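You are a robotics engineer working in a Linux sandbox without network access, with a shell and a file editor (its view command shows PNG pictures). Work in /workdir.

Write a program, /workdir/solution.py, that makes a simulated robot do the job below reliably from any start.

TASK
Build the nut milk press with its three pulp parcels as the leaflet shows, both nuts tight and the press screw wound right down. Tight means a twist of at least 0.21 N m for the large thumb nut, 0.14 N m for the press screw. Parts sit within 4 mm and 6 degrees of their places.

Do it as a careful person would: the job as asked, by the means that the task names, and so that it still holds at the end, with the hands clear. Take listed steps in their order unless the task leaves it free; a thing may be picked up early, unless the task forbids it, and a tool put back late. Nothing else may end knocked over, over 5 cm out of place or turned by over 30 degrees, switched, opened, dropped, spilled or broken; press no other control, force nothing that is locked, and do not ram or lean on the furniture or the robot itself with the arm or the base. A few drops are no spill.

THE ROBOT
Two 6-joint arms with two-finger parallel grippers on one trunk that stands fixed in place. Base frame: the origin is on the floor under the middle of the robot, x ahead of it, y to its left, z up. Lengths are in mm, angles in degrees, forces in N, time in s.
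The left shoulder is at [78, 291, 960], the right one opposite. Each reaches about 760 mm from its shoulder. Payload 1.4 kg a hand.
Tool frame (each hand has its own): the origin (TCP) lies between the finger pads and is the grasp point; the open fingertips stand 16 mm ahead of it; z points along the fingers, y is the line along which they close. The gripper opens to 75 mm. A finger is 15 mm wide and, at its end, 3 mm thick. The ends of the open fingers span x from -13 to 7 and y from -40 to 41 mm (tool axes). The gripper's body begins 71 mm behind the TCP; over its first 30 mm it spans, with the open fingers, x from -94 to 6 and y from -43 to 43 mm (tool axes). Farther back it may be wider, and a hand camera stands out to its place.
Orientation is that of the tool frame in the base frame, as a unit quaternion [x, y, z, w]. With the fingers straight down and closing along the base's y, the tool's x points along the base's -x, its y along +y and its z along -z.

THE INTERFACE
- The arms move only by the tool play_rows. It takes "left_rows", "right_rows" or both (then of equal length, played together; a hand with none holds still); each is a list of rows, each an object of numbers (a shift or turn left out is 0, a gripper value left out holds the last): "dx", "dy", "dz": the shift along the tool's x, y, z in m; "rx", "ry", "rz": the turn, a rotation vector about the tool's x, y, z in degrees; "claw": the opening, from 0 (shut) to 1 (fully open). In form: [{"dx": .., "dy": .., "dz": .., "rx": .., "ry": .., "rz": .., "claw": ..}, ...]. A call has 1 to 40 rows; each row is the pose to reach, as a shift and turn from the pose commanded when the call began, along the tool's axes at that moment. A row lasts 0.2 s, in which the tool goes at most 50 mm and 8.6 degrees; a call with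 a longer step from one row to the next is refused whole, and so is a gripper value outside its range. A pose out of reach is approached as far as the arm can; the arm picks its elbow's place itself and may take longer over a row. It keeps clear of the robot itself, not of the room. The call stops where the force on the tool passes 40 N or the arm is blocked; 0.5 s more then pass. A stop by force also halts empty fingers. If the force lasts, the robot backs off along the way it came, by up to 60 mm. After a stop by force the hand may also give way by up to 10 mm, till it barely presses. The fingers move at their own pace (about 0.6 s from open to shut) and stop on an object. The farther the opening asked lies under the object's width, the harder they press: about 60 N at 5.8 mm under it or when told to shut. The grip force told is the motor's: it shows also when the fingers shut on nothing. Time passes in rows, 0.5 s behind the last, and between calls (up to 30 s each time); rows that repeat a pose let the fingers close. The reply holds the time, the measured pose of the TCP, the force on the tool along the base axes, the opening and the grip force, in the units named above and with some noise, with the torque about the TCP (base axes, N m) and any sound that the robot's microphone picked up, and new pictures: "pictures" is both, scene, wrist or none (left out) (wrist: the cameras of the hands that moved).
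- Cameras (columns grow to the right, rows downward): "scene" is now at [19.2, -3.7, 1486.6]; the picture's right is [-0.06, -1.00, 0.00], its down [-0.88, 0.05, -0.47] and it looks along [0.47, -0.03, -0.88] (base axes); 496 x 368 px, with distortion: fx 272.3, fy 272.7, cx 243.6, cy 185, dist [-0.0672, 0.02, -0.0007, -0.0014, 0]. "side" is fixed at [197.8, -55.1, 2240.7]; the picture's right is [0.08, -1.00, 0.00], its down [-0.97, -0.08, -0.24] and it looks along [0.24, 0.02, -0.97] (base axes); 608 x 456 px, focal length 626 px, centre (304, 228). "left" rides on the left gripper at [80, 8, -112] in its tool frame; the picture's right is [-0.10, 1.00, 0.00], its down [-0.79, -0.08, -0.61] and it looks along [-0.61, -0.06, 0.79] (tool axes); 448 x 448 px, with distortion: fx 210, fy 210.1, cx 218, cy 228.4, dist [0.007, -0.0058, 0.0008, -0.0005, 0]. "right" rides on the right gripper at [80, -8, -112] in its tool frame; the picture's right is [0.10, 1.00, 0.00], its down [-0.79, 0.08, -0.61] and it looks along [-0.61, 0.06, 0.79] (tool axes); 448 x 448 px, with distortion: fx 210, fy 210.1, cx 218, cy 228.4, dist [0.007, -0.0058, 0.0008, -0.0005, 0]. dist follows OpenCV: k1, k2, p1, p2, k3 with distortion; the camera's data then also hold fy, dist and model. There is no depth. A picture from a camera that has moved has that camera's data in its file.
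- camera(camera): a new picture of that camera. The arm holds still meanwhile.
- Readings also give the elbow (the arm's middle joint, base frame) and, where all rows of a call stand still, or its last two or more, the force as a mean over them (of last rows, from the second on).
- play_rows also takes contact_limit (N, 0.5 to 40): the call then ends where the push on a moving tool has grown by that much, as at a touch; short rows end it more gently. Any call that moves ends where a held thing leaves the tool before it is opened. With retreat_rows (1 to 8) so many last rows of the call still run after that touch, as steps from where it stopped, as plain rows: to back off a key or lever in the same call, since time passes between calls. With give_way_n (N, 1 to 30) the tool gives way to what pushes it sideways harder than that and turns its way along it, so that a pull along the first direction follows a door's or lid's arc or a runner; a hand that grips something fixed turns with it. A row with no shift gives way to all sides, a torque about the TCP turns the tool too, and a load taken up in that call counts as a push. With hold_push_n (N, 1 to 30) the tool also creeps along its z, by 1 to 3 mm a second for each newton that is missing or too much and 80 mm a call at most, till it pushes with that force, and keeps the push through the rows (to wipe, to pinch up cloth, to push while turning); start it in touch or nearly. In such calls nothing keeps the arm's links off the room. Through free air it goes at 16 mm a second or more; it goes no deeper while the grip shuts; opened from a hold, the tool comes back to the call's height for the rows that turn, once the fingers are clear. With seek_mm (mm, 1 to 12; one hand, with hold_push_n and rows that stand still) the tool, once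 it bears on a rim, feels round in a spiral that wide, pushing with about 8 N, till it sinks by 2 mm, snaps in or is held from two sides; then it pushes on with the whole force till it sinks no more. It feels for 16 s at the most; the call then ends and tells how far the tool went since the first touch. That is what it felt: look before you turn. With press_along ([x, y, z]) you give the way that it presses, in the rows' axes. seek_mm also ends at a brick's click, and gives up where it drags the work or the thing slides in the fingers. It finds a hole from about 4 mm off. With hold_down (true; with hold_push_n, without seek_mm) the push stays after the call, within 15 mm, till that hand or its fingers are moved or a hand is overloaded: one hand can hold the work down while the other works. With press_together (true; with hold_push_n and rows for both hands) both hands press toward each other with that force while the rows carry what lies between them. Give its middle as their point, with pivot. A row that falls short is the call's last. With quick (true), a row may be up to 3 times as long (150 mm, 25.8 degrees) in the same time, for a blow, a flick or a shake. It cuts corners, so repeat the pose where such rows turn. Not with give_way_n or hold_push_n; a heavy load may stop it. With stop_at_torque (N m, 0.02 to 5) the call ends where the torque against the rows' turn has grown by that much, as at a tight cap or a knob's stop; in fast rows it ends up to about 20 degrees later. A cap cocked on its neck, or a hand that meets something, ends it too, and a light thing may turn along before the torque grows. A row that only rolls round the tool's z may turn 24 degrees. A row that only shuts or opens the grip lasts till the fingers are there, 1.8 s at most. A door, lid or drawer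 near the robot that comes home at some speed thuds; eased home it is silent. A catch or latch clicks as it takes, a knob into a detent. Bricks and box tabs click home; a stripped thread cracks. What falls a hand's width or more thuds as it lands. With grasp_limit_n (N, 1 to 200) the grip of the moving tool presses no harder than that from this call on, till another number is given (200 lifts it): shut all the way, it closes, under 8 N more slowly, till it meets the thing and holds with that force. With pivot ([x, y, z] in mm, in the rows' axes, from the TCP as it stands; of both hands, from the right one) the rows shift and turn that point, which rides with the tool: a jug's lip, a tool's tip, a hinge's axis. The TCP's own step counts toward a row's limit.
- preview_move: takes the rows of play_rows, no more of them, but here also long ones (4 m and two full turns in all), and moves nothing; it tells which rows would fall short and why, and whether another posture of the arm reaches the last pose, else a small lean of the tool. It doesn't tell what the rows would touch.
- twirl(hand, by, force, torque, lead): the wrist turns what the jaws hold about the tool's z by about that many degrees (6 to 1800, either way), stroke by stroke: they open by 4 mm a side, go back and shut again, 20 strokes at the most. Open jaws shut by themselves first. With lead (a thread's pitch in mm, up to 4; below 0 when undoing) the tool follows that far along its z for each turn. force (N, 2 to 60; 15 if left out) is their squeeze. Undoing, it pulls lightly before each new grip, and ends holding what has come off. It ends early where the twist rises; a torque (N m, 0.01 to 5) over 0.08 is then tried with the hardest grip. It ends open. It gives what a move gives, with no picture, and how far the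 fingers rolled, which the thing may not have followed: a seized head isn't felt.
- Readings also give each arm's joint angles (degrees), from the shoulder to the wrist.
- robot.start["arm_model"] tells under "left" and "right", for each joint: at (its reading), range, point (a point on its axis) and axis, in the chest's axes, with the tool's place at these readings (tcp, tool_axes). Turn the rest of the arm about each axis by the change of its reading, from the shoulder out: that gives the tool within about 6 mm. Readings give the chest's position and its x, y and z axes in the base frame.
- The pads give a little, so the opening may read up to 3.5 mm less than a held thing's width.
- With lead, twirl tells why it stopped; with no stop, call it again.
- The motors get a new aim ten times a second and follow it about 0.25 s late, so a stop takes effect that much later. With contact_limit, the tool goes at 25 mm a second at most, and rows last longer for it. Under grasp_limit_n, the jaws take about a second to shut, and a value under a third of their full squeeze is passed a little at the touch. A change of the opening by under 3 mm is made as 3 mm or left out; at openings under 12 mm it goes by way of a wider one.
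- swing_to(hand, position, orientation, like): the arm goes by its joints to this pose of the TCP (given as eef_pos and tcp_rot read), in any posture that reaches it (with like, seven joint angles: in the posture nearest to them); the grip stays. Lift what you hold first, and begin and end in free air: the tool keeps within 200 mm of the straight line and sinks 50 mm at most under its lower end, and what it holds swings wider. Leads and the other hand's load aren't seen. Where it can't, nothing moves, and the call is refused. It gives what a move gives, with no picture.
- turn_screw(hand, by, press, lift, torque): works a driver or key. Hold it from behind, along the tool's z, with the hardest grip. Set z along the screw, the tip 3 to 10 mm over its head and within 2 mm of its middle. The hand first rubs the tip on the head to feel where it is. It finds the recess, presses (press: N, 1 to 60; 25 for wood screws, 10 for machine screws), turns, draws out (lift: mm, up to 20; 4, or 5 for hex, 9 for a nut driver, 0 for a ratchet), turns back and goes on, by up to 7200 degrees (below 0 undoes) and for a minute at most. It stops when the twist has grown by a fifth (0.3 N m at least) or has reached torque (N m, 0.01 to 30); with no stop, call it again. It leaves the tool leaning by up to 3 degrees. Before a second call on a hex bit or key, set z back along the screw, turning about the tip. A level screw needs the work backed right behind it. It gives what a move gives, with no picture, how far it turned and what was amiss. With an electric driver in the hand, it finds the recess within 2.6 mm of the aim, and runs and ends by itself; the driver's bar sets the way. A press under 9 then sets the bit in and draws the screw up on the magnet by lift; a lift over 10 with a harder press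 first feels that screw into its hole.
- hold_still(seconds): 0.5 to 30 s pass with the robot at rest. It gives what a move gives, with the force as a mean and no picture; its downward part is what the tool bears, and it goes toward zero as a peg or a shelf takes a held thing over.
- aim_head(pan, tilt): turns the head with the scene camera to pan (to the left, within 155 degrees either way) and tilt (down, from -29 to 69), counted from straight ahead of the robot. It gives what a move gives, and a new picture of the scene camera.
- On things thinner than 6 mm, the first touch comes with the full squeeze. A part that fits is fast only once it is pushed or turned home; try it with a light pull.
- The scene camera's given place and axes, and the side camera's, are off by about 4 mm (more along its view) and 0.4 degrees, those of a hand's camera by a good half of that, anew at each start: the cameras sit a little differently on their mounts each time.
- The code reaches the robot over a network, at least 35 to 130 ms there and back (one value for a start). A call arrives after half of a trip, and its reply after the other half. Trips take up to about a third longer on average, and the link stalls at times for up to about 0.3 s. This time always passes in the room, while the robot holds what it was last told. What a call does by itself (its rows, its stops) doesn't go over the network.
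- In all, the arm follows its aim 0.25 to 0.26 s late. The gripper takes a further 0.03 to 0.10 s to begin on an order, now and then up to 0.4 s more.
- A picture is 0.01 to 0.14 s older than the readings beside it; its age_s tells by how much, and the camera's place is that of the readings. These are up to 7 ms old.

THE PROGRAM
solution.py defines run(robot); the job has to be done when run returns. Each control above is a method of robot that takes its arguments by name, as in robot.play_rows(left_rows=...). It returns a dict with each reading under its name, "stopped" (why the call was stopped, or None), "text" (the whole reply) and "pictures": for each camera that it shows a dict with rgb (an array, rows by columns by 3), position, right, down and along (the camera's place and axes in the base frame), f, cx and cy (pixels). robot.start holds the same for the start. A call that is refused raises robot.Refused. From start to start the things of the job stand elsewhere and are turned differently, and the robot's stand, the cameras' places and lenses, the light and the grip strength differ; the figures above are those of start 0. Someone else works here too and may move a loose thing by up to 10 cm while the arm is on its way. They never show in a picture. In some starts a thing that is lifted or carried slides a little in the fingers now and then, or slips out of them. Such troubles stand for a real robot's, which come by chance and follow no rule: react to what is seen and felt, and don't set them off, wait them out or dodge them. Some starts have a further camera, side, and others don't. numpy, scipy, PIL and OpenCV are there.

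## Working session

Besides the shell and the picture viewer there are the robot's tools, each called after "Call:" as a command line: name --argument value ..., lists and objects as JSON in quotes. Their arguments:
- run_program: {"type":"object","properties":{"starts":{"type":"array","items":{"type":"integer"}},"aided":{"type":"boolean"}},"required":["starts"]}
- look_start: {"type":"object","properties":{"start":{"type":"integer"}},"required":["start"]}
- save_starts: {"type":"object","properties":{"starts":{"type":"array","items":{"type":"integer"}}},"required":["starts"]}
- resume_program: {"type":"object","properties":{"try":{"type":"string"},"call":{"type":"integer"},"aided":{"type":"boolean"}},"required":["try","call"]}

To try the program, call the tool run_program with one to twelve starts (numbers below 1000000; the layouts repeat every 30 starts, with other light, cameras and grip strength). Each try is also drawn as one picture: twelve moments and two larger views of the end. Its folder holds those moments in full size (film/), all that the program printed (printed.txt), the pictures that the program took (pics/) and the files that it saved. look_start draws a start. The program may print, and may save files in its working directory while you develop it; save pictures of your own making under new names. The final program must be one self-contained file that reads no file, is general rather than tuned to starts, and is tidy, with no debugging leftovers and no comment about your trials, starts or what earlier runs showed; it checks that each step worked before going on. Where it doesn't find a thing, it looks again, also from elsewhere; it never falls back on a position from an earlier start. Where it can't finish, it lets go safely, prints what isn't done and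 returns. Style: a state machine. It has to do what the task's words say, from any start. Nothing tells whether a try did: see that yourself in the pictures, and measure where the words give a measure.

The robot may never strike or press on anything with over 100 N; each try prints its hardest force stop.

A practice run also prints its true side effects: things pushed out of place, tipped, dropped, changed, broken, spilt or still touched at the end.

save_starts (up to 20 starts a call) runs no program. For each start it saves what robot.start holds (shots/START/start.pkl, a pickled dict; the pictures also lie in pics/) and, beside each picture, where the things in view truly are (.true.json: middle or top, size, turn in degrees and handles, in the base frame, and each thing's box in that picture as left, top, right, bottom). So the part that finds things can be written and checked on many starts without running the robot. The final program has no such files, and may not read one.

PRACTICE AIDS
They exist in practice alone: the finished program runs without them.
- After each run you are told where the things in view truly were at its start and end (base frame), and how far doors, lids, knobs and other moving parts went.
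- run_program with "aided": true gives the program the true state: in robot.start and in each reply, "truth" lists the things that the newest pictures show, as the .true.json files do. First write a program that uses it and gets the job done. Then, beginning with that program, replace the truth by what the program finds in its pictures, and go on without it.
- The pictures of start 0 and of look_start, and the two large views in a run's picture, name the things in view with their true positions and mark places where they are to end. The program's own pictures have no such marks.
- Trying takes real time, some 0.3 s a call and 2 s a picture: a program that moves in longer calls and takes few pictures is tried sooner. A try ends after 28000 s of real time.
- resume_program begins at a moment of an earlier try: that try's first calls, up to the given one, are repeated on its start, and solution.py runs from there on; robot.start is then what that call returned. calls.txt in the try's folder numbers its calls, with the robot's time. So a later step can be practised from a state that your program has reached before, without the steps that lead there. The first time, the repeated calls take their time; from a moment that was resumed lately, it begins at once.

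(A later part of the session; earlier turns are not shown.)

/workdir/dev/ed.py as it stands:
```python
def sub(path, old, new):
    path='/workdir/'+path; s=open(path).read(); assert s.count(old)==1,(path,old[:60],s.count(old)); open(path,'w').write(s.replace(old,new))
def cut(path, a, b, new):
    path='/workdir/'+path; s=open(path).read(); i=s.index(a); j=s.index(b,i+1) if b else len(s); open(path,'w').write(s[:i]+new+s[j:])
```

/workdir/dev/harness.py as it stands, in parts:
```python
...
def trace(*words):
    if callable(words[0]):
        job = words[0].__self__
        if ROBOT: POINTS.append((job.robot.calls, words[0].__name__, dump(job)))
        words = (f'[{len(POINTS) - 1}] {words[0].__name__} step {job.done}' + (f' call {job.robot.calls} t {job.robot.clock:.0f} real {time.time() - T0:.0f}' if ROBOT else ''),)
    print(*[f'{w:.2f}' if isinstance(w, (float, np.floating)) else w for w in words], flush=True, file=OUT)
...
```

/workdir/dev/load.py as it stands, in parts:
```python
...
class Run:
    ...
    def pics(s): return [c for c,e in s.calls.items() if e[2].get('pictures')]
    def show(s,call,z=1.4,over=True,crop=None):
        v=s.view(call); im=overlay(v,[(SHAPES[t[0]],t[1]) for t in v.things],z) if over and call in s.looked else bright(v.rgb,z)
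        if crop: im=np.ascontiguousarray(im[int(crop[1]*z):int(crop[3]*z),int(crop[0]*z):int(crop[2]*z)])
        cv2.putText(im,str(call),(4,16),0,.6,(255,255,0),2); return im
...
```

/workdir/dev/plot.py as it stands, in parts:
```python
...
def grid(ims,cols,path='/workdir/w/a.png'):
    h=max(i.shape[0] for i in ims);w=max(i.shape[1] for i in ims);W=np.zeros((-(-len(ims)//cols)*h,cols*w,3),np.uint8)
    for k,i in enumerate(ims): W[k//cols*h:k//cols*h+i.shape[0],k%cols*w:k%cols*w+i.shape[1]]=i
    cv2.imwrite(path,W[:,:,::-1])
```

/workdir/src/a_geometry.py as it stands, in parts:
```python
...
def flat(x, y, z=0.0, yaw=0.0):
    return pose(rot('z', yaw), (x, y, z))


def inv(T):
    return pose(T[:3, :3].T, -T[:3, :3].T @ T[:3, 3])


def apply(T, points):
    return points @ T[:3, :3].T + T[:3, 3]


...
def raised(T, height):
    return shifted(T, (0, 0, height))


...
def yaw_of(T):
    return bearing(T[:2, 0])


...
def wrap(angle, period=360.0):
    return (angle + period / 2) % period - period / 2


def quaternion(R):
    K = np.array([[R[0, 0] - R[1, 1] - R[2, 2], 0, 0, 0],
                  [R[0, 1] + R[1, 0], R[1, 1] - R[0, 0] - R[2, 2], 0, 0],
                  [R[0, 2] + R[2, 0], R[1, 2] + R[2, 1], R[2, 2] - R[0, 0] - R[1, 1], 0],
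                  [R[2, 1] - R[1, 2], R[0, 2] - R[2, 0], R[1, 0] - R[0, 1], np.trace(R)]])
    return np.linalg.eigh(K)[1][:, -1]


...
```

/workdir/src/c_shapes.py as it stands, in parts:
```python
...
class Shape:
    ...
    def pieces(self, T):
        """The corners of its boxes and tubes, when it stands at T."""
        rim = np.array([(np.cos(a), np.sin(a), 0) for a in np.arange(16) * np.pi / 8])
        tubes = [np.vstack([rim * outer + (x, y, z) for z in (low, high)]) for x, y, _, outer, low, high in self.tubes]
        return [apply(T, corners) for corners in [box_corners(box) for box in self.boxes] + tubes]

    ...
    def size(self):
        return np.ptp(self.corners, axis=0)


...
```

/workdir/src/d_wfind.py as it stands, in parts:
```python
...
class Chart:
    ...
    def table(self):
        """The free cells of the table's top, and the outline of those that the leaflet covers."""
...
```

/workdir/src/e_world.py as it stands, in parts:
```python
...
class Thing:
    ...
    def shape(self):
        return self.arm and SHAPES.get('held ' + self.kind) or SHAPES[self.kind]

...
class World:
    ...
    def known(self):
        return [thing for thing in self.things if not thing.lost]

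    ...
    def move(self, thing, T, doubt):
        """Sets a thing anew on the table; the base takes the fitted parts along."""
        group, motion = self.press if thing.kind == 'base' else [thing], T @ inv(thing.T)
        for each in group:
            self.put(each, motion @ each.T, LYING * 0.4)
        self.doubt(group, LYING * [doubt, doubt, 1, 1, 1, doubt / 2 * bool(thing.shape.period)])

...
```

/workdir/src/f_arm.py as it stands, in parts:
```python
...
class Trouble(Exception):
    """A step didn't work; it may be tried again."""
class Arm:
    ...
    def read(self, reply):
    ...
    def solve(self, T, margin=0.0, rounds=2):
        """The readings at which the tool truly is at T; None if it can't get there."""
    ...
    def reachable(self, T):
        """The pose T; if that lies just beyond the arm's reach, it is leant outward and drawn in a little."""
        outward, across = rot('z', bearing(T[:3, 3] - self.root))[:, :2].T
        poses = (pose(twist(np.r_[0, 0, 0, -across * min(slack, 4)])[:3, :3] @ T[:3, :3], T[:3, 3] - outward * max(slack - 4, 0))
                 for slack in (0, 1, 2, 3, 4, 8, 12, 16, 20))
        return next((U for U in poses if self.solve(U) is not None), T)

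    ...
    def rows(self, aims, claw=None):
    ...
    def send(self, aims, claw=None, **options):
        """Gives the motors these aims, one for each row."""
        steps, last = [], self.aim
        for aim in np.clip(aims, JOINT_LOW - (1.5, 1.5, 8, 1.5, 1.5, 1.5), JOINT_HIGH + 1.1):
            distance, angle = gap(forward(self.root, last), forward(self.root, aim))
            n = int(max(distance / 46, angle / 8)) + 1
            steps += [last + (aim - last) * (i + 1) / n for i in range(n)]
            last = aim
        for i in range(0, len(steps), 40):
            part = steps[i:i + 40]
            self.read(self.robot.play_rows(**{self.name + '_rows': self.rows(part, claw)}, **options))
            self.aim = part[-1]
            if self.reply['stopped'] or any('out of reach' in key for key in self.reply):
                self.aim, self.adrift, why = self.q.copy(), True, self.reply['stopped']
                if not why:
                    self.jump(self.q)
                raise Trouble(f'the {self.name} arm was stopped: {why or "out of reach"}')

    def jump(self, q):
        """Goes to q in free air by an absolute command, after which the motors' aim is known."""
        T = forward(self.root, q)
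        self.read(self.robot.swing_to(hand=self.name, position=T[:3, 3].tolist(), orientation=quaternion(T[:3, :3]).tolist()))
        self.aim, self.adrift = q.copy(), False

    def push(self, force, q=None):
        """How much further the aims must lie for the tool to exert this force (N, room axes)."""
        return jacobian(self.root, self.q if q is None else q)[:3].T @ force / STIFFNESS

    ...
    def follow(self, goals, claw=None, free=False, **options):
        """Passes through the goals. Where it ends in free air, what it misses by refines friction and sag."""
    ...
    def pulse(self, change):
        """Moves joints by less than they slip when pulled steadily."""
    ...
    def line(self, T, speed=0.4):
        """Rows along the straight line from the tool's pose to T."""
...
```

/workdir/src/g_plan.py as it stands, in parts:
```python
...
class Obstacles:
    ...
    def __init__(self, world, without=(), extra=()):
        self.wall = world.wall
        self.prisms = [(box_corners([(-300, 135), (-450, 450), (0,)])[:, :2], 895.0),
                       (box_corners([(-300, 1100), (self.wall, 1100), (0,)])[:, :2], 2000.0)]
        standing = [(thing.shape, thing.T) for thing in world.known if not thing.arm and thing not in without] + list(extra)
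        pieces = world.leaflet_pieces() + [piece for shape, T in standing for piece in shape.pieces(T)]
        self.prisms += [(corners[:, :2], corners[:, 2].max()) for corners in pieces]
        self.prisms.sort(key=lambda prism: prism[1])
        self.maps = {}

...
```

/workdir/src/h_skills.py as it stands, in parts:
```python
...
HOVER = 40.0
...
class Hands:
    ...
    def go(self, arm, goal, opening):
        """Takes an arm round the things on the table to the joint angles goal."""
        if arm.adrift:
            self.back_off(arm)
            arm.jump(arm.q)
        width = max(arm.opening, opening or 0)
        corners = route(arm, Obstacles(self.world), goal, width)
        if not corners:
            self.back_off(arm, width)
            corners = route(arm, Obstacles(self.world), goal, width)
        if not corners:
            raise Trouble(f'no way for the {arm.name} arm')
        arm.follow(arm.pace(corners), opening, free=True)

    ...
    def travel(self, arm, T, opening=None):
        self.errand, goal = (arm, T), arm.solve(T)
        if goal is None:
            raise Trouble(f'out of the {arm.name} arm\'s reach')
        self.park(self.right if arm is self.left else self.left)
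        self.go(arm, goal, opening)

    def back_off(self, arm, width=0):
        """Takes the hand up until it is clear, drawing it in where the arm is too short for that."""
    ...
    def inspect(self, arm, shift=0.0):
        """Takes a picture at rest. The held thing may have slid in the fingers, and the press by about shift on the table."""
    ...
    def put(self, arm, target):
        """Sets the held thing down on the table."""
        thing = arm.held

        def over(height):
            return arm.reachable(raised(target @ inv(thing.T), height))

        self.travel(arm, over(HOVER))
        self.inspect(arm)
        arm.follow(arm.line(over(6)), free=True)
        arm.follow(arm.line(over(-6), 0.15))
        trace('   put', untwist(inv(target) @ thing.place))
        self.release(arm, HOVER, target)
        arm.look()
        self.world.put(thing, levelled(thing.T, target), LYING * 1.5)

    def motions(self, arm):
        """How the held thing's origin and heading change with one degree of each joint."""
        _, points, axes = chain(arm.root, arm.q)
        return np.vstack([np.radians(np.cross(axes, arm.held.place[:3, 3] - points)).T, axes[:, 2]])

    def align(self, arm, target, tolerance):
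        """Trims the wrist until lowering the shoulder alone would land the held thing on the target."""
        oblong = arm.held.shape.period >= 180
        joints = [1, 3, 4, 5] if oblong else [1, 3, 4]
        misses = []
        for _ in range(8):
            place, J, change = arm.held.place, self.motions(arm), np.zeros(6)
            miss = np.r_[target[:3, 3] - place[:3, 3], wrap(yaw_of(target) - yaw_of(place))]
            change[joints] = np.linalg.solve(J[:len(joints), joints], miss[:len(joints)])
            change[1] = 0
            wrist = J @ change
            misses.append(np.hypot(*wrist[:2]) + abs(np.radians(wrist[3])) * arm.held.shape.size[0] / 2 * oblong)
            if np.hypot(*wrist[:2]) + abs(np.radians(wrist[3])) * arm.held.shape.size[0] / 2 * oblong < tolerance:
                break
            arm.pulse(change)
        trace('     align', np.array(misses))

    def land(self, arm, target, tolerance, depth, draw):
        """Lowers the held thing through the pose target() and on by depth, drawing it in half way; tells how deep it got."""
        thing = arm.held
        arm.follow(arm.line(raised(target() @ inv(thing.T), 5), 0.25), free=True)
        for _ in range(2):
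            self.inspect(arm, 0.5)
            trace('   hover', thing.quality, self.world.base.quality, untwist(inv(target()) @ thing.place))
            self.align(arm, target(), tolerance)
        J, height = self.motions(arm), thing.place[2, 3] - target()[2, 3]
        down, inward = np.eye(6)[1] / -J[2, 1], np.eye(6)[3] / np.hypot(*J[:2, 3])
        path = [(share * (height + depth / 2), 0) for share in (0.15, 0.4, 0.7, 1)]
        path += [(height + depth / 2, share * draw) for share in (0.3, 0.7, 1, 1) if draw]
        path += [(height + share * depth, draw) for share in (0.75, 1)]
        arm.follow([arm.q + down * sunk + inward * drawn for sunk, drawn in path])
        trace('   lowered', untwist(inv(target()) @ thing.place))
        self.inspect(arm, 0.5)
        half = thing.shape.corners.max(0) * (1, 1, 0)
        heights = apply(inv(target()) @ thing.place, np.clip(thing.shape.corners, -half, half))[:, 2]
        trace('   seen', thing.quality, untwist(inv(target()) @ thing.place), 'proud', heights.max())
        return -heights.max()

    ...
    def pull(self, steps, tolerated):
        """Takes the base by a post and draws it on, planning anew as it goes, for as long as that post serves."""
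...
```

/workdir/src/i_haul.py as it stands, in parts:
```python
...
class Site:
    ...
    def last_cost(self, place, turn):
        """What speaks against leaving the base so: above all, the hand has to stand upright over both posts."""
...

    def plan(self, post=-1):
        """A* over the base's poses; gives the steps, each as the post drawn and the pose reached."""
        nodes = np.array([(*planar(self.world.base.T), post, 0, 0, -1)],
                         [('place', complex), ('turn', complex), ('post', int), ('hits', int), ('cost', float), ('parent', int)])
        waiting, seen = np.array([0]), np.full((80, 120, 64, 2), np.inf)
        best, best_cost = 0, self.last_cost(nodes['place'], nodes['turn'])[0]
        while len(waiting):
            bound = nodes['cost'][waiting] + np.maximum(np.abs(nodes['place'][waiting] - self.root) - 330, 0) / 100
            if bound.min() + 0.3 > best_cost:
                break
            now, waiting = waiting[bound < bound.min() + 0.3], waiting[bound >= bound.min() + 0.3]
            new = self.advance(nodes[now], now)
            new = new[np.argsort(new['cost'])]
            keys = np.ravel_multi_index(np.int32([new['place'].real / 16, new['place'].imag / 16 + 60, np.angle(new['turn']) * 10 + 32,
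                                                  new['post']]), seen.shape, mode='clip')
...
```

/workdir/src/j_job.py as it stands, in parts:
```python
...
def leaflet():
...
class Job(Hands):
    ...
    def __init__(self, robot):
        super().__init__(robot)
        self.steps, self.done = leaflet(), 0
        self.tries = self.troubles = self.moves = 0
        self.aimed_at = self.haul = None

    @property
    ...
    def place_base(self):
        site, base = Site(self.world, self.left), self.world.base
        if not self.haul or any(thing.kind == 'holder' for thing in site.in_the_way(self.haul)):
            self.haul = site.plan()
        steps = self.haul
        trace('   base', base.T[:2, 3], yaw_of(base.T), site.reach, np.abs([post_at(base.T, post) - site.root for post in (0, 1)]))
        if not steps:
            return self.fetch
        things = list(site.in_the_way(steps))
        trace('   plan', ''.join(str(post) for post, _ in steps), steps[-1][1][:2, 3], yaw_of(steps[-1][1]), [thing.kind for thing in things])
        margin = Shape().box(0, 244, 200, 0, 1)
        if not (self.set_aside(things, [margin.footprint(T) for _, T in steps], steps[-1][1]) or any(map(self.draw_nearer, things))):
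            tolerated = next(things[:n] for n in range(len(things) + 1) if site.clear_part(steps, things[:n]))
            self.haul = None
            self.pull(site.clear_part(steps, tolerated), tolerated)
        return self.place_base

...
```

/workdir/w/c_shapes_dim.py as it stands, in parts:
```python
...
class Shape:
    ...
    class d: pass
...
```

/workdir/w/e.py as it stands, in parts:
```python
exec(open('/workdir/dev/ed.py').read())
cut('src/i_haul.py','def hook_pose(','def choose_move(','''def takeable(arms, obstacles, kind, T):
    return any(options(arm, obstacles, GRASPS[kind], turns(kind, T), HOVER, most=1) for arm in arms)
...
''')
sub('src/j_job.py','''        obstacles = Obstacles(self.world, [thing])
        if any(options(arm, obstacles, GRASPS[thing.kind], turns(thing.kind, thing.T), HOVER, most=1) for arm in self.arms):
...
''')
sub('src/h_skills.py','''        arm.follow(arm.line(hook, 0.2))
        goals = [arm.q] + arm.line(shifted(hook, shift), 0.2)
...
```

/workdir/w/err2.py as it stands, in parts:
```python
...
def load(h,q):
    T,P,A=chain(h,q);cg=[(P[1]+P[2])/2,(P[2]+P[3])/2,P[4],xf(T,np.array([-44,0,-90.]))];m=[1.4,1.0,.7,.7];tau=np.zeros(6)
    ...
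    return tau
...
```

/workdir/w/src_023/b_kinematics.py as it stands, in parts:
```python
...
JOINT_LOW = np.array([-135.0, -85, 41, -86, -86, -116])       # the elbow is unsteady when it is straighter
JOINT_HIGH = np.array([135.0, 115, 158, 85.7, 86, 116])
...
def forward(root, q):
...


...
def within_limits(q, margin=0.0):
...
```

```bash
cd /workdir; export OMP_NUM_THREADS=1 OPENBLAS_NUM_THREADS=1; cat > w/t1.py <<'E'
exec(open('/workdir/dev/load.py').read())
for s,upto in ((126,332),(127,590)):
  r=Run(f'027_start{s}')
  for c in range(1,upto):
    if c in r.sent:
        name,aims,q,P,held,who=r.sent[c]
        if name=='right' and 'follow<go' in who or name=='right' and 'draw' in who: print(c,who,len(aims),'q',q.round(0),'over',np.maximum(aims-JOINT_HIGH,JOINT_LOW-aims).max(0).clip(-9,9).round(0)[1:5],'lag',(aims[-1]-q).round(1), r.calls[c][2].get('taken',''))
  print()
print(r.calls[c-1][2].keys())
E
python w/t1.py | cut -c1-200
```

```text
4 follow<go 11 q [-75. -10.  99.  78.  -0.   1.] over [-9. -9. -6. -9.] lag [-0.6  0.7 -1.1  1.1  1.3  0. ] 
6 follow<go 14 q [ -6.   1. 103.  77.   2.  -2.] over [-9. -9. -9. -9.] lag [ 0.5  0.5  1.  -1.2 -0.4  0.9] 
8 follow<go 10 q [16. 30. 55. 73. -0. -0.] over [-9. -9. -9. -9.] lag [ 0.3  1.1 -1.  -1.3 -1.1  0.8] 
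10 follow<go 9 q [ 28.   6.  96.  77.  -0. -17.] over [-9. -9. -8. -9.] lag [ 0.7 -1.2  1.   0.9 -1.  -0.7] 
12 follow<go 15 q [-15.  30.  55.  73.   0.  13.] over [-9. -9. -9. -9.] lag [-0.5  1.  -0.3 -1.9  1.5  0.9] 
14 follow<go 11 q [-52.  -1. 104.  77.   0.  17.] over [-9. -9. -8. -9.] lag [-0.5 -1.   0.7  0.9 -1.2  0. ] 
16 follow<go 10 q [-44.  29.  56.  72.  -1. -13.] over [-9. -9. -9. -9.] lag [ 0.5  1.2 -1.1 -1.2 -0.7 -0.9] 
18 follow<go 10 q [-75.  -8.  99.  79.  -0.  -1.] over [-9. -9. -6. -9.] lag [-0.4 -1.2  1.2  0.8  1.3  1.1] 
331 follow<go 24 q [17. 58. 67. 23. -5.  2.] over [-9. -9. -9. -9.] lag [-0.1  2.4 -4.8  0.6 -1.2  1. ] 

4 follow<go 10 q [-75.  -8.  99.  79.  -0.  -0.] over [-9. -9. -6. -9.] lag [-0.6 -1.2  1.   0.9  1.1  0.9] 
6 follow<go 13 q [ -6.   1. 104.  76.   1.   1.] over [-9. -9. -8. -9.] lag [ 0.8  1.2  0.2 -0.7  0.4 -0.6] 
8 follow<go 10 q [16. 30. 55. 71. -0. -0.] over [-9. -9. -9. -9.] lag [ 0.7  1.6 -1.5  0.1 -1.1 -0.8] 
10 follow<go 9 q [ 29.   6.  96.  77.  -0. -17.] over [-9. -9. -8. -9.] lag [ 0.5 -1.2  0.8  0.7 -1.  -0.9] 
12 follow<go 15 q [-15.  30.  55.  73.   1.  14.] over [-9. -9. -9. -9.] lag [-0.7  1.1 -0.5 -1.2  1.1  0.8] 
14 follow<go 11 q [-52.  -1. 103.  77.  -1.  17.] over [-9. -9. -8. -9.] lag [-0.6 -1.1  1.   0.6 -0.3  0.9] 
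16 follow<go 10 q [-45.  30.  55.  73.   0. -14.] over [-9. -9. -9. -9.] lag [ 0.8  0.9 -0.3 -1.2  0.4 -0.6] 
18 follow<go 10 q [-75.  -8.  99.  78.  -1.   0.] over [-9. -9. -6. -9.] lag [-0.9 -1.1  1.   0.8 -0.6  0.7] 
306 follow<go 21 q [ 4. 60. 55. 40. -5. 17.] over [-9. -9. -9. -9.] lag [ 0.4  1.6 -1.1 -1.3 -0.8  0.6] 
321 follow<go 13 q [ 43.  55.  61.  64. -20. 105.] over [-9. -9. -9. -9.] lag [ 0.1  0.8  1.2 -1.9 -0.8  1. ] 
332 follow<go 24 q [-75.  -8.  99.  78.  -0.   0.] over [-9. -9. -6. -9.] lag [-0.9 -1.2  1.1  0.8  1.2 -1. ] 
372 follow<go 21 q [-11.  64.  53.  21.   7.  -5.] over [-9. -9. -9. -9.] lag [ 0.3  1.5 -1.1 -1.1  1.1 -1. ] 
389 follow<go 17 q [39. 42. 96. -1.  6. -2.] over [-9. -9. -9. -9.] lag [ 0.5 -2.7  1.2 -1.7 -0.9  0.7] 
400 follow<go 26 q [-75.  -8.  99.  79.  -0.   0.] over [-9. -9. -7. -9.] lag [-0.8 -1.3  1.4  0.6 -0.9  0.6] 
440 follow<go 21 q [18. 58. 59. 58.  2. 30.] over [-9. -9. -9. -9.] lag [ 0.5  1.5 -0.8 -0.7  0.9  0.7] 
453 follow<go 8 q [22. 43. 89. 43.  3. 70.] over [-9. -9. -9. -9.] lag [ 0.8 -2.6  1.1 -1.2  1.2  0.9] 
464 follow<go 21 q [-75.  -8. 100.  78.  -0.   0.] over [-9. -9. -7. -9.] lag [-0.6 -1.2  0.7  1.2 -1.1 -0.9] 
479 follow<go 24 q [ 32.  26.  97.  41.   2. -39.] over [-9. -9. -9. -9.] lag [ 2.1  1.3 -0.2 -1.  -0.2  0.5] 
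481 follow<go 16 q [23. 28. 95. 43.  2. 42.] over [-9. -9. -9. -9.] lag [0.7 0.9 0.3 0.9 1.2 2.1] 
485 follow<go 19 q [-74.  -7.  99.  77.   1.   1.] over [-9. -9. -6. -9.] lag [-1.1 -2.2  1.4  2.  -1.7 -1.9] 
569 follow<go 18 q [ 9. 49. 76. 50.  2.  5.] over [-9. -9. -9. -9.] lag [ 1.6  0.4  2.2 -2.4  0.4  0.1] 
589 follow<go 11 q [ 14.  27.  96.  42.   1. -40.] over [-9. -9. -9. -9.] lag [ 1.9 -2.8  2.6 -0.9 -0.9  0.2] 

dict_keys(['stopped', 'text', 'clock', 'left_eef_pos', 'left_tcp_rot', 'left_force', 'left_wrist_torque', 'left_opening', 'left_gripper_force', 'left_joint angles', 'left_elbow', 'right_eef_pos', 'rig
```

```bash
cd /workdir; export OMP_NUM_THREADS=1 OPENBLAS_NUM_THREADS=1; cat > w/e1.py <<'E'
exec(open('/workdir/dev/ed.py').read())
cut('src/f_arm.py','''            self.read(self.robot.play_rows(**{self.name''','''    def push(self''','''            self.heed(self.robot.play_rows(**{self.name + '_rows': self.rows(part, claw)}, **options), part[-1])

    def jump(self, q):
        """Goes to q in free air by an absolute command, after which the motors' aim is known."""
        T, self.adrift = forward(self.root, q), False
        self.heed(self.robot.swing_to(hand=self.name, position=T[:3, 3].tolist(), orientation=quaternion(T[:3, :3]).tolist(),
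                                      like=list(self.reply[self.name + '_joint angles'])), q.copy())

    def heed(self, reply, aim):
        """Takes in the reply to a move. A stop puts the aims of both arms where they stand."""
        self.read(reply)
        self.aim = aim
        if reply['stopped'] or any('out of reach' in key for key in reply):
            for arm in self.both:
                arm.read(reply)
                arm.aim, arm.adrift = arm.q.copy(), True
            if not reply['stopped']:
                self.jump(self.q)
            raise Trouble(f'the {self.name} arm was stopped: {reply["stopped"] or "out of reach"}')

''')
sub('src/f_arm.py','''        T, self.adrift = forward(self.root, q), False
        self.heed(self.robot.swing_to(hand=self.name, position=T[:3, 3].tolist(), orientation=quaternion(T[:3, :3]).tolist(),
                                      like=list(self.reply[self.name + '_joint angles'])), q.copy())
''','''        T = forward(self.root, q)
        self.heed(self.robot.swing_to(hand=self.name, position=T[:3, 3].tolist(), orientation=quaternion(T[:3, :3]).tolist(),
                                      like=list(self.reply[self.name + '_joint angles'])), q.copy())
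        self.adrift = False
''')
sub('src/h_skills.py','''            self.back_off(arm)
            arm.jump(arm.q)
''','''            self.back_off(arm)
        if arm.adrift or within_limits(arm.q, 5):
            with suppress(self.robot.Refused):
                arm.jump(arm.q)
''')
sub('src/g_plan.py',"standing = [(thing.shape, thing.T) for thing in world.known if not thing.arm and thing not in without] + list(extra)",
"standing = [(thing.shape, raised(thing.T, -2 * thing.fitted)) for thing in world.known if not thing.arm and thing not in without]")
sub('src/g_plan.py',"[piece for shape, T in standing for piece in shape.pieces(T)]","[piece for shape, T in standing + list(extra) for piece in shape.pieces(T)]")
cut('src/h_skills.py','''        """Sets the held thing down on the table."""''','''        arm.follow(arm.line(over(6)), free=True)''','''        """Sets the held thing down on the table: level if the arm can manage that, else with the hand as for gripping it."""
        thing = arm.held

        def over(height):
            poses = [arm.reachable(raised(target @ inv(thing.T), z)) for z in (height, 0, HOVER)]
            if all(arm.solve(T) is not None for T in poses):
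                return poses[0]
            T = raised(target @ arm.grasp.T, height)
            sag = height + target[2, 3] - apply(T @ thing.T, thing.shape.corners)[:, 2].min()
            return arm.reachable(raised(T, max(sag, 0) * (height > 0)))

        self.travel(arm, over(HOVER))
        self.inspect(arm)
''')
cut('src/h_skills.py','''        """Trims the wrist until lowering''','''    def land(''','''        """Trims the wrist until lowering the shoulder alone would land the held thing on the target; tells what is left."""
        oblong = arm.held.shape.period >= 180
        joints = [1, 3, 4, 5] if oblong else [1, 3, 4]
        for _ in range(8):
            place, J, change = arm.held.place, self.motions(arm), np.zeros(6)
            miss = np.r_[target[:3, 3] - place[:3, 3], wrap(yaw_of(target) - yaw_of(place))]
            change[joints] = np.linalg.solve(J[:len(joints), joints], miss[:len(joints)])
            change[1] = 0
            wrist = J @ change
            left = np.hypot(*wrist[:2]) + abs(np.radians(wrist[3])) * arm.held.shape.size[0] / 2 * oblong
            if left < tolerance:
                break
            arm.pulse(change)
        trace('     align', _, left)
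        return left

''')
sub('src/h_skills.py','''            self.align(arm, target(), tolerance)
''','''            if self.align(arm, target(), tolerance) > 3:
                return -np.inf
''')
sub('src/i_haul.py','''    def plan(self, post=-1):
        """A* over the base's poses; gives the steps, each as the post drawn and the pose reached."""''','''    def plan(self, post=-1, toll=0.0):
        """A* over the base's poses; gives the steps, each as the post drawn and the pose reached. Setting out costs toll."""''')
sub('src/i_haul.py',"self.last_cost(nodes['place'], nodes['turn'])[0]\n","self.last_cost(nodes['place'], nodes['turn'])[0] - toll\n")
sub('src/j_job.py',"self.haul = site.plan()","self.haul = site.plan(toll=3 * max(0, self.pulls - 4))")
sub('src/j_job.py',"            self.haul = None\n            self.pull(","            self.haul, self.pulls = None, self.pulls + 1\n            self.pull(")
sub('src/j_job.py',"self.tries = self.troubles = self.moves = 0\n        self.aimed_at","self.tries = self.troubles = self.moves = self.pulls = 0\n        self.aimed_at")
E
python w/e1.py; grep -h "^     align \[" runs/023_start*/trace.txt | sed 's/.*\[//;s/\]//' | awk 'NF==8{print $NF}' | sort -n | tr '\n' ' '; echo; grep -c "align" runs/023_start114/trace.txt; grep -B75 "does not go in" runs/027_start130/trace.txt | grep -v "held" | cut -c1-100
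```

```text
0.2 0.3 0.3 0.3 0.4 0.4 0.4 0.5 0.5 0.5 0.5 0.6 0.6 0.6 0.7 0.8 0.8 0.9 0.9 1. 1.2 1.6 
52
   lowered [ 0.1  0.6 -8.2 -2.  -0.   0.1]
   seen 0.69 [ 0.9  0.6 -6.8 -2.1 -2.9 -0. ] proud -0.09
   hover 0.75 0.83 [-3.1  2.2  4.   0.3 -0.8 -0. ]
     align [3.9 1.3 0.6]
   hover 0.76 0.81 [ 0.8  0.   4.4 -0.2 -2.1  0. ]
     align [0.9]
   lowered [ 1.3 -0.2 -9.1 -2.5 -2.   0.1]
   seen 0.76 [ 1.8  0.  -8.  -2.4 -3.9  0. ] proud 0.91
   hover 0.75 0.83 [-1.6  2.5  4.8  0.4 -0.   0. ]
     align [2.9 0.3]
   hover 0.74 0.82 [-0.4  0.1  4.7 -0.1 -0.5  0. ]
     align [0.4]
   lowered [-0.2 -0.  -7.8 -2.3 -0.3  0. ]
   seen 0.75 [ 0.4  0.  -6.5 -2.1 -2.5 -0. ] proud -0.46
   hover 0.75 0.84 [-0.6 -0.9  3.3 -0.3 -0.5  0.1]
     align [1.2 0.8]
   hover 0.75 0.84 [-0.1 -0.6  3.2 -0.2 -0.6  0. ]
     align [0.7]
   lowered [ 0.2 -0.9 -7.6 -2.1 -0.5  0. ]
   seen 0.76 [ 0.4 -0.7 -6.4 -1.9 -2.2  0. ] proud -1.22
   hover 0.75 0.84 [ 0.1  0.9  3.4 -0.1 -0.3 -0.3]
     align [1.5 0.9]
   hover 0.75 0.83 [ 0.1  0.6  3.1 -0.2 -0.4  0.2]
     align [0.8]
   lowered [ 0.2  0.2 -7.6 -2.  -0.2  0.2]
   seen 0.75 [ 0.6  0.  -6.2 -1.8 -1.9  0.1] proud -1.55
   hover 0.76 0.84 [ 0.3  2.4  5.6  0.3 -0.5  0.1]
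     align [2.6 0.4]
   hover 0.77 0.85 [-0.4 -0.   5.4 -0.3 -0.4  0.1]
     align [0.6]
   lowered [-0.3 -0.1 -5.3 -2.1 -0.1  0.2]
   seen 0.76 [-0.3 -0.4 -3.6 -1.9 -0.6  0. ] proud -1.61
   hover 0.75 0.85 [ 0.4 -0.1  3.5 -0.3  0.1 -0.2]
     align [0.8]
   hover 0.76 0.85 [ 0.1 -0.   3.4 -0.3  0.  -0.1]
     align [0.3]
   lowered [ 0.1 -0.4 -7.6 -2.2  0.4 -0.2]
   seen 0.77 [ 1.8 -0.4 -5.7 -2.2 -3.1 -0.2] proud 1.41
   hover 0.79 0.86 [ 1.   1.3  4.5  0.2 -0.2  0. ]
     align [1.7 0.5]
   hover 0.78 0.86 [-0.4  0.7  4.5  0.2  0.1  0.1]
     align [1.1]
   lowered [-0.5  0.8 -5.5 -1.6  0.6  0.1]
   seen 0.74 [ 0.8  0.6 -4.3 -1.5 -2.1  0. ] proud 0.53
   hover 0.79 0.86 [ 1.3  1.9  4.3  0.1 -0.6  0.1]
     align [2.5 1.2]
   hover 0.79 0.86 [ 0.2  1.4  4.4 -0.1 -0.6 -0. ]
     align [1.5 0.2]
   lowered [ 0.   0.4 -6.6 -2.1 -0.1 -0.1]
   seen 0.75 [ 0.3 -0.2 -5.6 -2.  -2.1 -0.1] proud -0.41
Trouble: the rack does not go in
```

```bash
cd /workdir; export OMP_NUM_THREADS=1 OPENBLAS_NUM_THREADS=1; grep -n "^\[" runs/027_start130/trace.txt | sed -n 38,48p; cat > w/t1.py <<'E'
exec(open('/workdir/dev/load.py').read())
r=Run('027_start130'); st=leaflet()[7]
for c in [c for c in r.pics() if 565<c<641]:
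    v=r.looked[c]; things=v[6]
    B=[t for t in things if t[0]=='base'][0]; H=[t for t in things if t[3]][0]
    U=inv(B[1]@st.seat)@H[1]
    tr=[t for t in r.calls[c][2]['truth'] if 'long' in t['name'] or 'base' in t['name']]
    tb=[t for t in tr if 'base' in t['name']][0]; rk=max([t for t in tr if 'long' in t['name']],key=lambda t:t['centre'][2])
    Tb=flat(*tb['centre'][:2],740,tb['yaw']); d=inv(Tb)@np.r_[rk['centre'],1]
    print(c,'bel',U[:3,3].round(1),'%.1f'%wrap(yaw_of(U),180),'true',(d[:3]-(0,28,102)).round(1),wrap(rk['yaw']-tb['yaw'],180),rk['tilt'],r.sent.get(c-1,[0]*6)[5][:14],'q %.2f %.2f'%(B[2],H[2]))
cs=[c for c in r.pics() if 565<c<641]
grid([r.show(cs[i],2.0,crop=(60,60,448,400)) for i in (4,5)],2)
E
python w/t1.py; grep -n "rack\b" src/c_shapes.py | head; grep -n -A14 "def rack" src/c_shapes.py
```

```text
316:[37] fit step 6 call 521 t 709 real 815
327:[38] check step 6 call 539 t 730 real 844
329:[39] advance step 6 call 541 t 731 real 846
331:[40] fetch step 7 call 541 t 731 real 846
341:[41] fit step 7 call 555 t 750 real 863
425:[42] recover step 7 call 641 t 834 real 1003
429:[43] search step 7 call 658 t 862 real 1028
431:[44] fetch step 7 call 658 t 862 real 1028
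436:[45] recover step 7 call 660 t 870 real 1033
437:[46] salvage step 7 call 662 t 873 real 1034
439:[47] recover step 7 call 666 t 880 real 1042
568 bel [-0.7 -0.2 83.2] 0.0 true [-28.   -0.6 109. ] 0.0 5 relax<inspect q 0.80 0.69
571 bel [ 3.3 -1.8 94. ] -0.0 true [-24.4  -2.3 118. ] 0.0 2 relax<inspect q 0.83 0.75
575 bel [-0.7  0.4 94.4] 0.0 true [-28.5   0.7 120. ] 0.0 3 relax<inspect q 0.81 0.76
578 bel [-1.6  0.3 82. ] 0.1 true [-28.9  -0.2 108. ] 0.0 6 relax<inspect q 0.79 0.76
581 bel [ 1.3 -1.9 94.8] 0.0 true [-26.2  -1.4 119. ] 0.0 1 relax<inspect q 0.83 0.75
584 bel [ 0.2  0.4 94.7] 0.0 true [-27.6   0.3 120. ] 0.0 1 relax<inspect q 0.82 0.74
587 bel [-0.6  0.5 83.5] 0.0 true [-27.6   0.3 110. ] 0.0 4 relax<inspect q 0.78 0.75
590 bel [ 1.   0.7 93.3] 0.1 true [-26.3   0.8 118. ] 0.0 2 relax<inspect q 0.84 0.75
593 bel [ 0.6  0.4 93.2] 0.1 true [-26.3   0.8 118. ] 0.0 2 relax<inspect q 0.84 0.75
596 bel [ 0.1  0.6 83.6] 0.0 true [-26.7  -0.1 110. ] 0.0 4 relax<inspect q 0.81 0.76
599 bel [ 0.3  0.3 93.3] -0.3 true [-26.7  -0.1 118. ] 0.0 2 relax<inspect q 0.84 0.75
602 bel [ 0.3  0.7 93.1] 0.2 true [-26.3   0.8 118. ] 0.0 2 relax<inspect q 0.83 0.75
605 bel [-0.2  1.2 83.8] 0.1 true [-26.3   0.8 110. ] 0.0 4 relax<inspect q 0.82 0.75
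608 bel [-0.9 -2.4 95.6] 0.1 true [-28.   -2.8 121. ] 0.0 2 relax<inspect q 0.84 0.76
611 bel [-0.2  0.1 95.4] 0.1 true [-26.7  -0.1 121. ] 0.0 2 relax<inspect q 0.85 0.77
614 bel [-0.3  0.5 86.4] 0.0 true [-26.7  -0.1 112. ] 0.0 3 relax<inspect q 0.82 0.76
617 bel [ 0.7  0.5 93.5] -0.2 true [-26.7  -0.1 118. ] 0.0 1 relax<inspect q 0.85 0.75
619 bel [ 1.1  0.4 93.4] -0.1 true [-26.7  -0.1 118. ] 0.0 1 relax<inspect q 0.85 0.76
622 bel [-0.6  0.8 84.3] -0.1 true [-26.7  -0.1 110. ] 0.0 4 relax<inspect q 0.82 0.77
625 bel [-1.4  0.3 94.5] 0.0 true [-27.1  -1.  118. ] 0.0 1 relax<inspect q 0.86 0.79
628 bel [-0.1  0.8 94.5] 0.1 true [-26.7  -0.1 118. ] 0.0 0 relax<inspect q 0.86 0.78
631 bel [-1.2  1.1 85.7] 0.1 true [-26.7  -0.1 110. ] 0.0 3 relax<inspect q 0.83 0.74
634 bel [-1.2 -2.4 94.3] 0.1 true [-26.2  -3.7 118. ] 0.0 1 relax<inspect q 0.86 0.79
637 bel [-0.2 -1.8 94.4] -0.0 true [-25.7  -2.8 118. ] 0.0 1 relax<inspect q 0.86 0.79
152:    rack, short = Shape().box(0, 226, 56, 0, 8), Shape().box(0, 128, 56, 0, 10)
157:        rack.circle(x, 0, 8, 8.4)
161:        rack.line((-78, y, 8), (78, y, 8), spacing=16)
179:        'base': base, 'pan': pan, 'rack': rack, 'short rack': short, 'board': board, 'bar': bar, 'screw': screw, 'cup': cup,
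```

View /workdir/w/a.png

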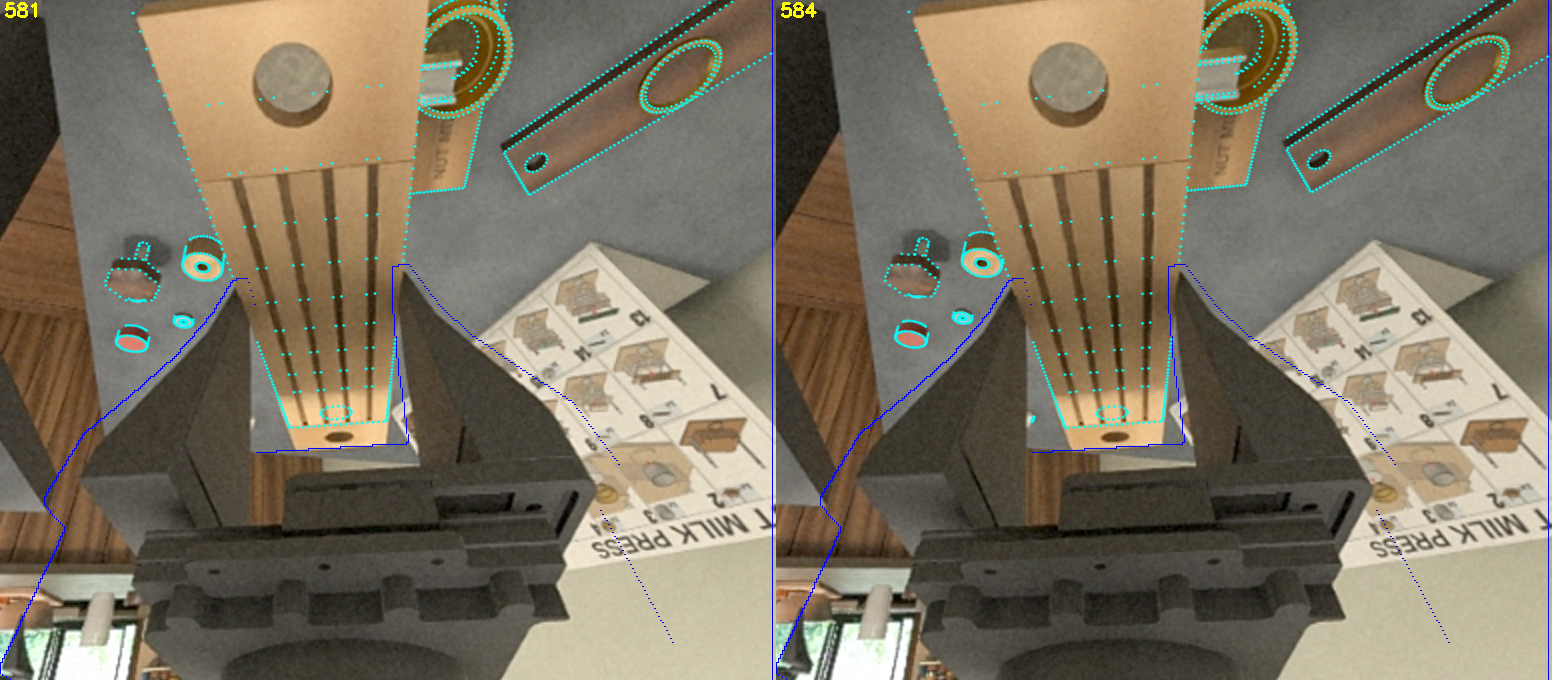

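```bash
cd /workdir; export OMP_NUM_THREADS=1 OPENBLAS_NUM_THREADS=1; sed -n 331,352p runs/027_start130/trace.txt | cut -c1-140; cat > w/t1.py <<'E'
exec(open('/workdir/dev/load.py').read())
r=Run('027_start130'); st=leaflet()[7]
for c in [c for c in r.pics() if 500<c<566 and c in r.looked]:
    v=r.looked[c]; things=v[6]
    print(c,[(t[1][:3,3].round(0),round(yaw_of(t[1])),t[2] and round(t[2],2)) for t in things if t[0]=='rack' and not t[4]],[(t['centre'],t['yaw']) for t in r.calls[c][2]['truth'] if 'long' in t['name'] and abs(t['centre'][2]-842)>2])
E
python w/t1.py; cat src/e_world.py
```

```text
[40] fetch step 7 call 541 t 731 real 846
   fetch rack best 6.87 plan 19.70
   take tilt 22 0 0 [465.6 704.9] 44.83
   confirm rack 0.77 False 0.00
     trim [4.4 2.9 0.5] 0.49
     trim [1.8 2.7 1.4] 1.41
   at grasp [-1.3 -0.5 -0.  -0.1 -0.   0.1]
   closed 54.80 52.80
     held 0.74 0.67 0.74 0.67 [ 0.  -0.  -0.1 -0.2  0.   0.1]
   lifted 0.73 [-0.9 -0.1  0.6  0.1  0.2  0.3] z 28.76
[41] fit step 7 call 555 t 750 real 863
     held 0.76 0.64 0.76 0.64 [ 0.1  0.   0.2  0.2  0.1 -0.1]
     held 0.76 0.63 0.75 0.66 [ 4.3 -0.  -2.2 -0.1 -0.9 -0. ]
   hover 0.76 0.84 [ 0.3  0.7  3.6  0.1 -0.1 -0.4]
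     align [1.6 0.9]
     held 0.77 0.65 0.75 0.67 [ 4.7  0.  -2.5  0.1 -0.9 -0.1]
   hover 0.77 0.83 [-1.1  0.7  3.  -0.1  0.2  0. ]
     align [1.4 0.4]
   lowered [ 0.1  0.6 -8.2 -2.  -0.   0.1]
     held 0.76 0.59 0.77 0.65 [ 2.6  0.1 -0.4  0.2 -1.2  0.1]
   seen 0.69 [ 0.9  0.6 -6.8 -2.1 -2.9 -0. ] proud -0.09
     held 0.75 0.62 0.77 0.67 [ 4.7  0.  -2.  -0.1 -0.7  0.1]
508 [(array([466., 705., 740.]), 45, None)] [([486.0, 718.0, 744.0], -135.0)]
511 [(array([466., 705., 740.]), 45, None)] [([486.0, 718.0, 744.0], -135.0)]
521 [(array([466., 705., 740.]), 45, None)] [([486.0, 718.0, 744.0], -135.0)]
524 [(array([466., 705., 740.]), 45, None)] [([486.0, 718.0, 744.0], -135.0)]
527 [(array([466., 705., 740.]), 45, None)] [([486.0, 718.0, 744.0], -135.0)]
531 [(array([466., 705., 740.]), 45, None)] [([486.0, 718.0, 744.0], -135.0)]
534 [(array([466., 705., 740.]), 45, None)] [([486.0, 718.0, 744.0], -135.0)]
541 [(array([466., 705., 740.]), 45, None)] [([486.0, 718.0, 744.0], -135.0)]
543 [(array([466., 706., 740.]), 45, np.float64(0.77))] [([486.0, 718.0, 744.0], -135.0)]
555 [(array([465., 704., 769.]), 45, np.float64(0.73))] [([485.0, 717.0, 772.0], -135.0)]
558 [(array([397., 405., 969.]), -65, np.float64(0.75))] [([407.0, 375.0, 972.0], 115.0)]
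561 [(array([396., 403., 955.]), -66, np.float64(0.76))] [([406.0, 372.0, 959.0], 114.0)]
564 [(array([396., 404., 955.]), -65, np.float64(0.77))] [([405.0, 373.0, 959.0], 115.0)]


# ------------------------------------------------------------------ what is known of the scene

LYING = np.array([1.0, 1.0, 0.02, 0.01, 0.01, 1.0])        # how a thing on the table may be off, per mm or degree
LOOSE = np.array([3.0, 3, 3, 4, 4, 3])                     # how one that lies anyhow may be off


class Thing:
    """A part. T is its pose in the room, or in the tool's frame while an arm holds it."""

    def __init__(self, kind, T, slots):
        self.kind, self.T, self.slots = kind, T, slots
        self.arm = None
        self.lost = False              # it is not where it was last seen
        self.fallen = False            # it may have come to lie in any way
        self.fitted = False            # it has its place on the press
        self.quality = None            # how well its edges matched in the newest picture; None if not in view

    @property
    def shape(self):
        return self.arm and SHAPES.get('held ' + self.kind) or SHAPES[self.kind]

    @property
    def place(self):
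        return self.arm.pose @ self.T if self.arm else self.T

    @property
    def askew(self):
        """It is loose, but doesn't stand level on the table."""
        off = max(tilt_of(self.T) / max(2, 360 / self.shape.size[0]), (self.T[2, 3] - TABLE) / 3.5)
        return not (self.arm or self.fitted) and off > (2 if self.kind == 'parcel' else 1)


class World:
    """One Kalman filter over the poses of all things and the errors of the arms, fed with edges in pictures."""
    POINTS_PER_THING = 40

    def __init__(self):
        self.things, self.table = [], None
        self.near_edge, self.wall, self.leaflet = None, 720.0, []
        self.cov = np.zeros((0, 0))

    def allot(self, sigmas):
        n = len(self.cov)
        self.cov = np.pad(self.cov, (0, len(sigmas)))
        slots = slice(n, n + len(sigmas))
        self.forget(slots, sigmas)
        return slots

    def forget(self, slots, sigmas):
        self.cov[slots] = self.cov[:, slots] = 0
        self.cov[slots, slots] = np.diag(np.square(sigmas))

    def add(self, kind, T, doubt):
        thing = Thing(kind, T, self.allot(np.ones(6)))
        self.things.append(thing)
        self.put(thing, T, LYING * doubt)
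        return thing

    def put(self, thing, T, sigmas, arm=None):
        thing.T, thing.arm, thing.lost = T, arm, False
        self.forget(thing.slots, np.multiply(sigmas, [1, 1, 1, 1, 1, 1 if thing.shape.period else 1e-3]))

    def doubt(self, things, sigmas, frame=None):
        """Allows for a shift and turn that these things have made together, in this frame or in that of the first."""
        spread = np.zeros((len(self.cov), 6))
        for thing in things:
            link = inv(thing.T) @ (things[0].T if frame is None else frame)
            for k in range(6):
                spread[thing.slots, k] = untwist(link @ twist(np.eye(6)[k] * 0.01) @ inv(link)) * 100 * sigmas[k]
        self.cov += spread @ spread.T

    def of_kind(self, kind):
        return [thing for thing in self.things if thing.kind == kind]

    @property
    def known(self):
        return [thing for thing in self.things if not thing.lost]

    def missing(self, kind):
        return LOOKS[kind].count - sum(thing.kind == kind for thing in self.known)

    @property
    def base(self):
        return self.of_kind('base')[0]

    @property
    def press(self):
        return [self.base] + [thing for thing in self.things if thing.fitted]

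    def leaflet_pieces(self):
        """The corners of the space in which the leaflet stands."""
        return [np.vstack([np.c_[outline, np.full(len(outline), TABLE + z)] for z in (0, 330)]) for outline in self.leaflet]

    def search(self, view, head=False, doubted=()):
        """Looks in a picture for the things that are lost or not yet found, and near their places for the doubted ones."""
        for thing in doubted:
            thing.lost = True
        if not any(map(self.missing, LOOKS)):
            return
        chart = Chart(view, self.table)
        if not chart.usable:
            return
        if self.table is None:
            self.table, self.leaflet = chart.table()
            top = Chart.GRID[self.table.ravel()]
            self.near_edge, self.wall = top[:, 0].min(), top[:, 1].max() + 4
        for oblong in (True, False):
            blockers, found = [(thing.shape, thing.place) for thing in self.known], []
            taken = [piece for shape, T in blockers for piece in shape.pieces(T)]
            for kind, look in LOOKS.items():
                former = [thing.T for thing in self.of_kind(kind) if thing.lost and not thing.fitted]
                for score, T in chart.candidates(kind, self.table, taken, former) if self.missing(kind) and bool(look.width) == oblong else ():
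                    yaws = {'base': (0, 90, 180, 270), 'pan': (0, 180), 'screw': (0, 15, 30, 45)}.get(kind, (0,)) if score > 0.35 else ()
                    sigmas = LYING * [5, 5, 0.5, 1, 1, 3] * (1.8 if kind == 'base' else 1)
                    found += [(score * quality ** 2, any(gap(U, old)[0] < 12 for old in former), kind, U) for quality, _, U in
                              (settle([view], SHAPES[kind], T @ flat(0, 0, 0, yaw), sigmas, blockers) for yaw in yaws)]
            for merit, _, kind, T in sorted(found, key=lambda each: -each[0] * (1 + 0.7 * each[1])):
                lost = [thing for thing in self.of_kind(kind) if thing.lost and (thing not in doubted or gap(thing.T, T)[0] < 130)]
                if merit > (0.3 if kind == 'collar' else 0.25) and (lost or len(self.of_kind(kind)) < LOOKS[kind].count) and self.vacant(kind, T):
                    self.found(kind, T, lost, 9 if head else 5)

    def trim_table(self):
        """The floor may look like the table: keeps to where the things show that there is table."""
        self.near_edge = max(self.near_edge, min(thing.shape.footprint(thing.T)[:, 0].min() for thing in self.things) - 28)
        self.table &= (Chart.GRID[:, 0] >= self.near_edge).reshape(Chart.CELLS)

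    def best_fit(self, view, thing, starts, sigmas):
        """Fits a thing afresh from each of these poses; gives the quality, closeness and pose of the closest fit."""
        blockers = [(other.shape, other.place) for other in self.known if other is not thing]
        return max((settle([view], thing.shape, T, sigmas, blockers) for T in starts), key=lambda fit: fit[1])

    def found(self, kind, T, lost, slack):
        """Enters a find. One that is within slack of where a lost thing was only confirms that."""
        thing = min(lost, key=lambda thing: gap(thing.T, T)[0]) if lost else self.add(kind, T, 1)
        turn = wrap(yaw_of(T) - yaw_of(thing.T), thing.shape.period) if thing.shape.period else 0
        if not lost or gap(thing.T, T)[0] > slack or abs(turn) > slack * 0.7:
            self.move(thing, flat(*T[:2, 3], TABLE, yaw_of(thing.T) + turn), slack * 0.45)
        thing.lost = thing.fitted = False

    def move(self, thing, T, doubt):
        """Sets a thing anew on the table; the base takes the fitted parts along."""
        group, motion = self.press if thing.kind == 'base' else [thing], T @ inv(thing.T)
        for each in group:
            self.put(each, motion @ each.T, LYING * 0.4)
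        self.doubt(group, LYING * [doubt, doubt, 1, 1, 1, doubt / 2 * bool(thing.shape.period)])

    def vacant(self, kind, T):
        outline = SHAPES[kind].footprint(T)
        return all(cv2.intersectConvexConvex(outline, thing.shape.footprint(thing.T))[0] < 0.15 * cv2.contourArea(outline)
                   for thing in self.known if not (thing.arm or thing.fitted) and {kind, thing.kind} != {'screw', 'holder'})

    def correct(self, change, arm):
        for thing in self.things:
            thing.T = thing.T @ twist(change[thing.slots])
        for each in arm.both:
            each.errors += change[each.slots]

    def edges(self, view, arm, things):
        places = {thing: view.T @ inv(arm.mount) @ thing.T if thing.arm is arm else thing.place for thing in self.known}
        blockers = [(thing.shape, T) for thing, T in places.items()]
        found = {}
        for thing in things:
            edges = Edges(view, thing.shape, places[thing], blockers)
            if len(edges) >= np.clip(thing.shape.size[0] / 6 * min(1, edges.scale), 8, 30) and thing.shape.size[0] * edges.scale > 9:
                found[thing] = edges
        return found

    def observe(self, view, arm, q):
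        """Fits all things in a picture that the arm's camera took at the joint angles q."""
        for thing in self.things:
            thing.quality = None
            if not thing.arm:
                self.cov[thing.slots, thing.slots] += np.diag(np.square(LYING * [0.1, 0.1, 1, 1, 1, 0.04]))
        arm.age_errors(q)
        camera = np.zeros((6, len(self.cov)))
        camera[:, arm.slots] = arm.camera_derivatives(q)
        things = [thing for thing in self.known if thing.arm in (None, arm)]
        total = np.zeros(len(self.cov))

        def step(change):
            self.correct(change, arm)
            total[:] += change
            view.T = arm.true_pose(q) @ arm.mount

        def rows(thing, edges):
            uv, by_camera, by_thing = edges.linearise(inv(arm.mount if thing.arm else view.T) @ thing.T)
            moves = (by_camera * (not thing.arm)) @ camera
            moves[:, thing.slots] = by_thing
            return uv, moves

        step(total * 0)
        seen = self.edges(view, arm, things)
        standing = [(edges, thing.T) for thing, edges in seen.items() if not thing.arm]
        if standing:
            spread = camera @ self.cov @ camera.T
            turn = locate(view, standing, spread + np.diag([1, 1, 1, 0.02, 0.02, 0.02]))
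            if turn @ np.linalg.solve(spread, turn) > 25:
                arm.doubt()
            step(self.cov @ camera.T @ np.linalg.solve(camera @ self.cov @ camera.T, turn))
        for spread in (2.2, None, 2, 1.4, 1.1, 0.9, 0.8, 0.8):
            if spread in (2.2, None, 1.4):
                seen = self.edges(view, arm, things)
            if spread is None:
                for thing, edges in seen.items():
                    uv, moves = rows(thing, edges)
                    own, shift = self.cov[thing.slots, thing.slots], np.zeros(len(total))
                    if thing.arm or not thing.fitted:
                        shift[thing.slots] = best_shift(view, uv, edges.normals, moves[:, thing.slots], own * 0.6)
                        step(shift)
                continue
            info, pull = np.zeros_like(self.cov), np.zeros(len(total))
            for thing, edges in seen.items():
                uv, moves = rows(thing, edges)
                offsets, trust = edges.match(uv, spread)
                thing.quality = trust.mean()
                noise = (0.55 / edges.scale) ** 2 + (0.3 * edges.scale) ** 2 + (0.4 * spread) ** 2
                share = min(1, self.POINTS_PER_THING * np.sqrt(thing.shape.size[0] / 100) / len(edges))
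                weights = trust * share * np.clip((thing.quality - 0.45) / 0.17, 0, 1) / noise
                used = np.r_[arm.slots, thing.slots]
                info[np.ix_(used, used)] += moves[:, used].T @ (moves[:, used] * weights[:, None])
                pull += moves.T @ (weights * offsets)
            after = np.linalg.solve(np.eye(len(total)) + self.cov @ info, self.cov)
            step(after @ (pull + info @ total) - total)
        self.cov = (after + after.T) / 2
```

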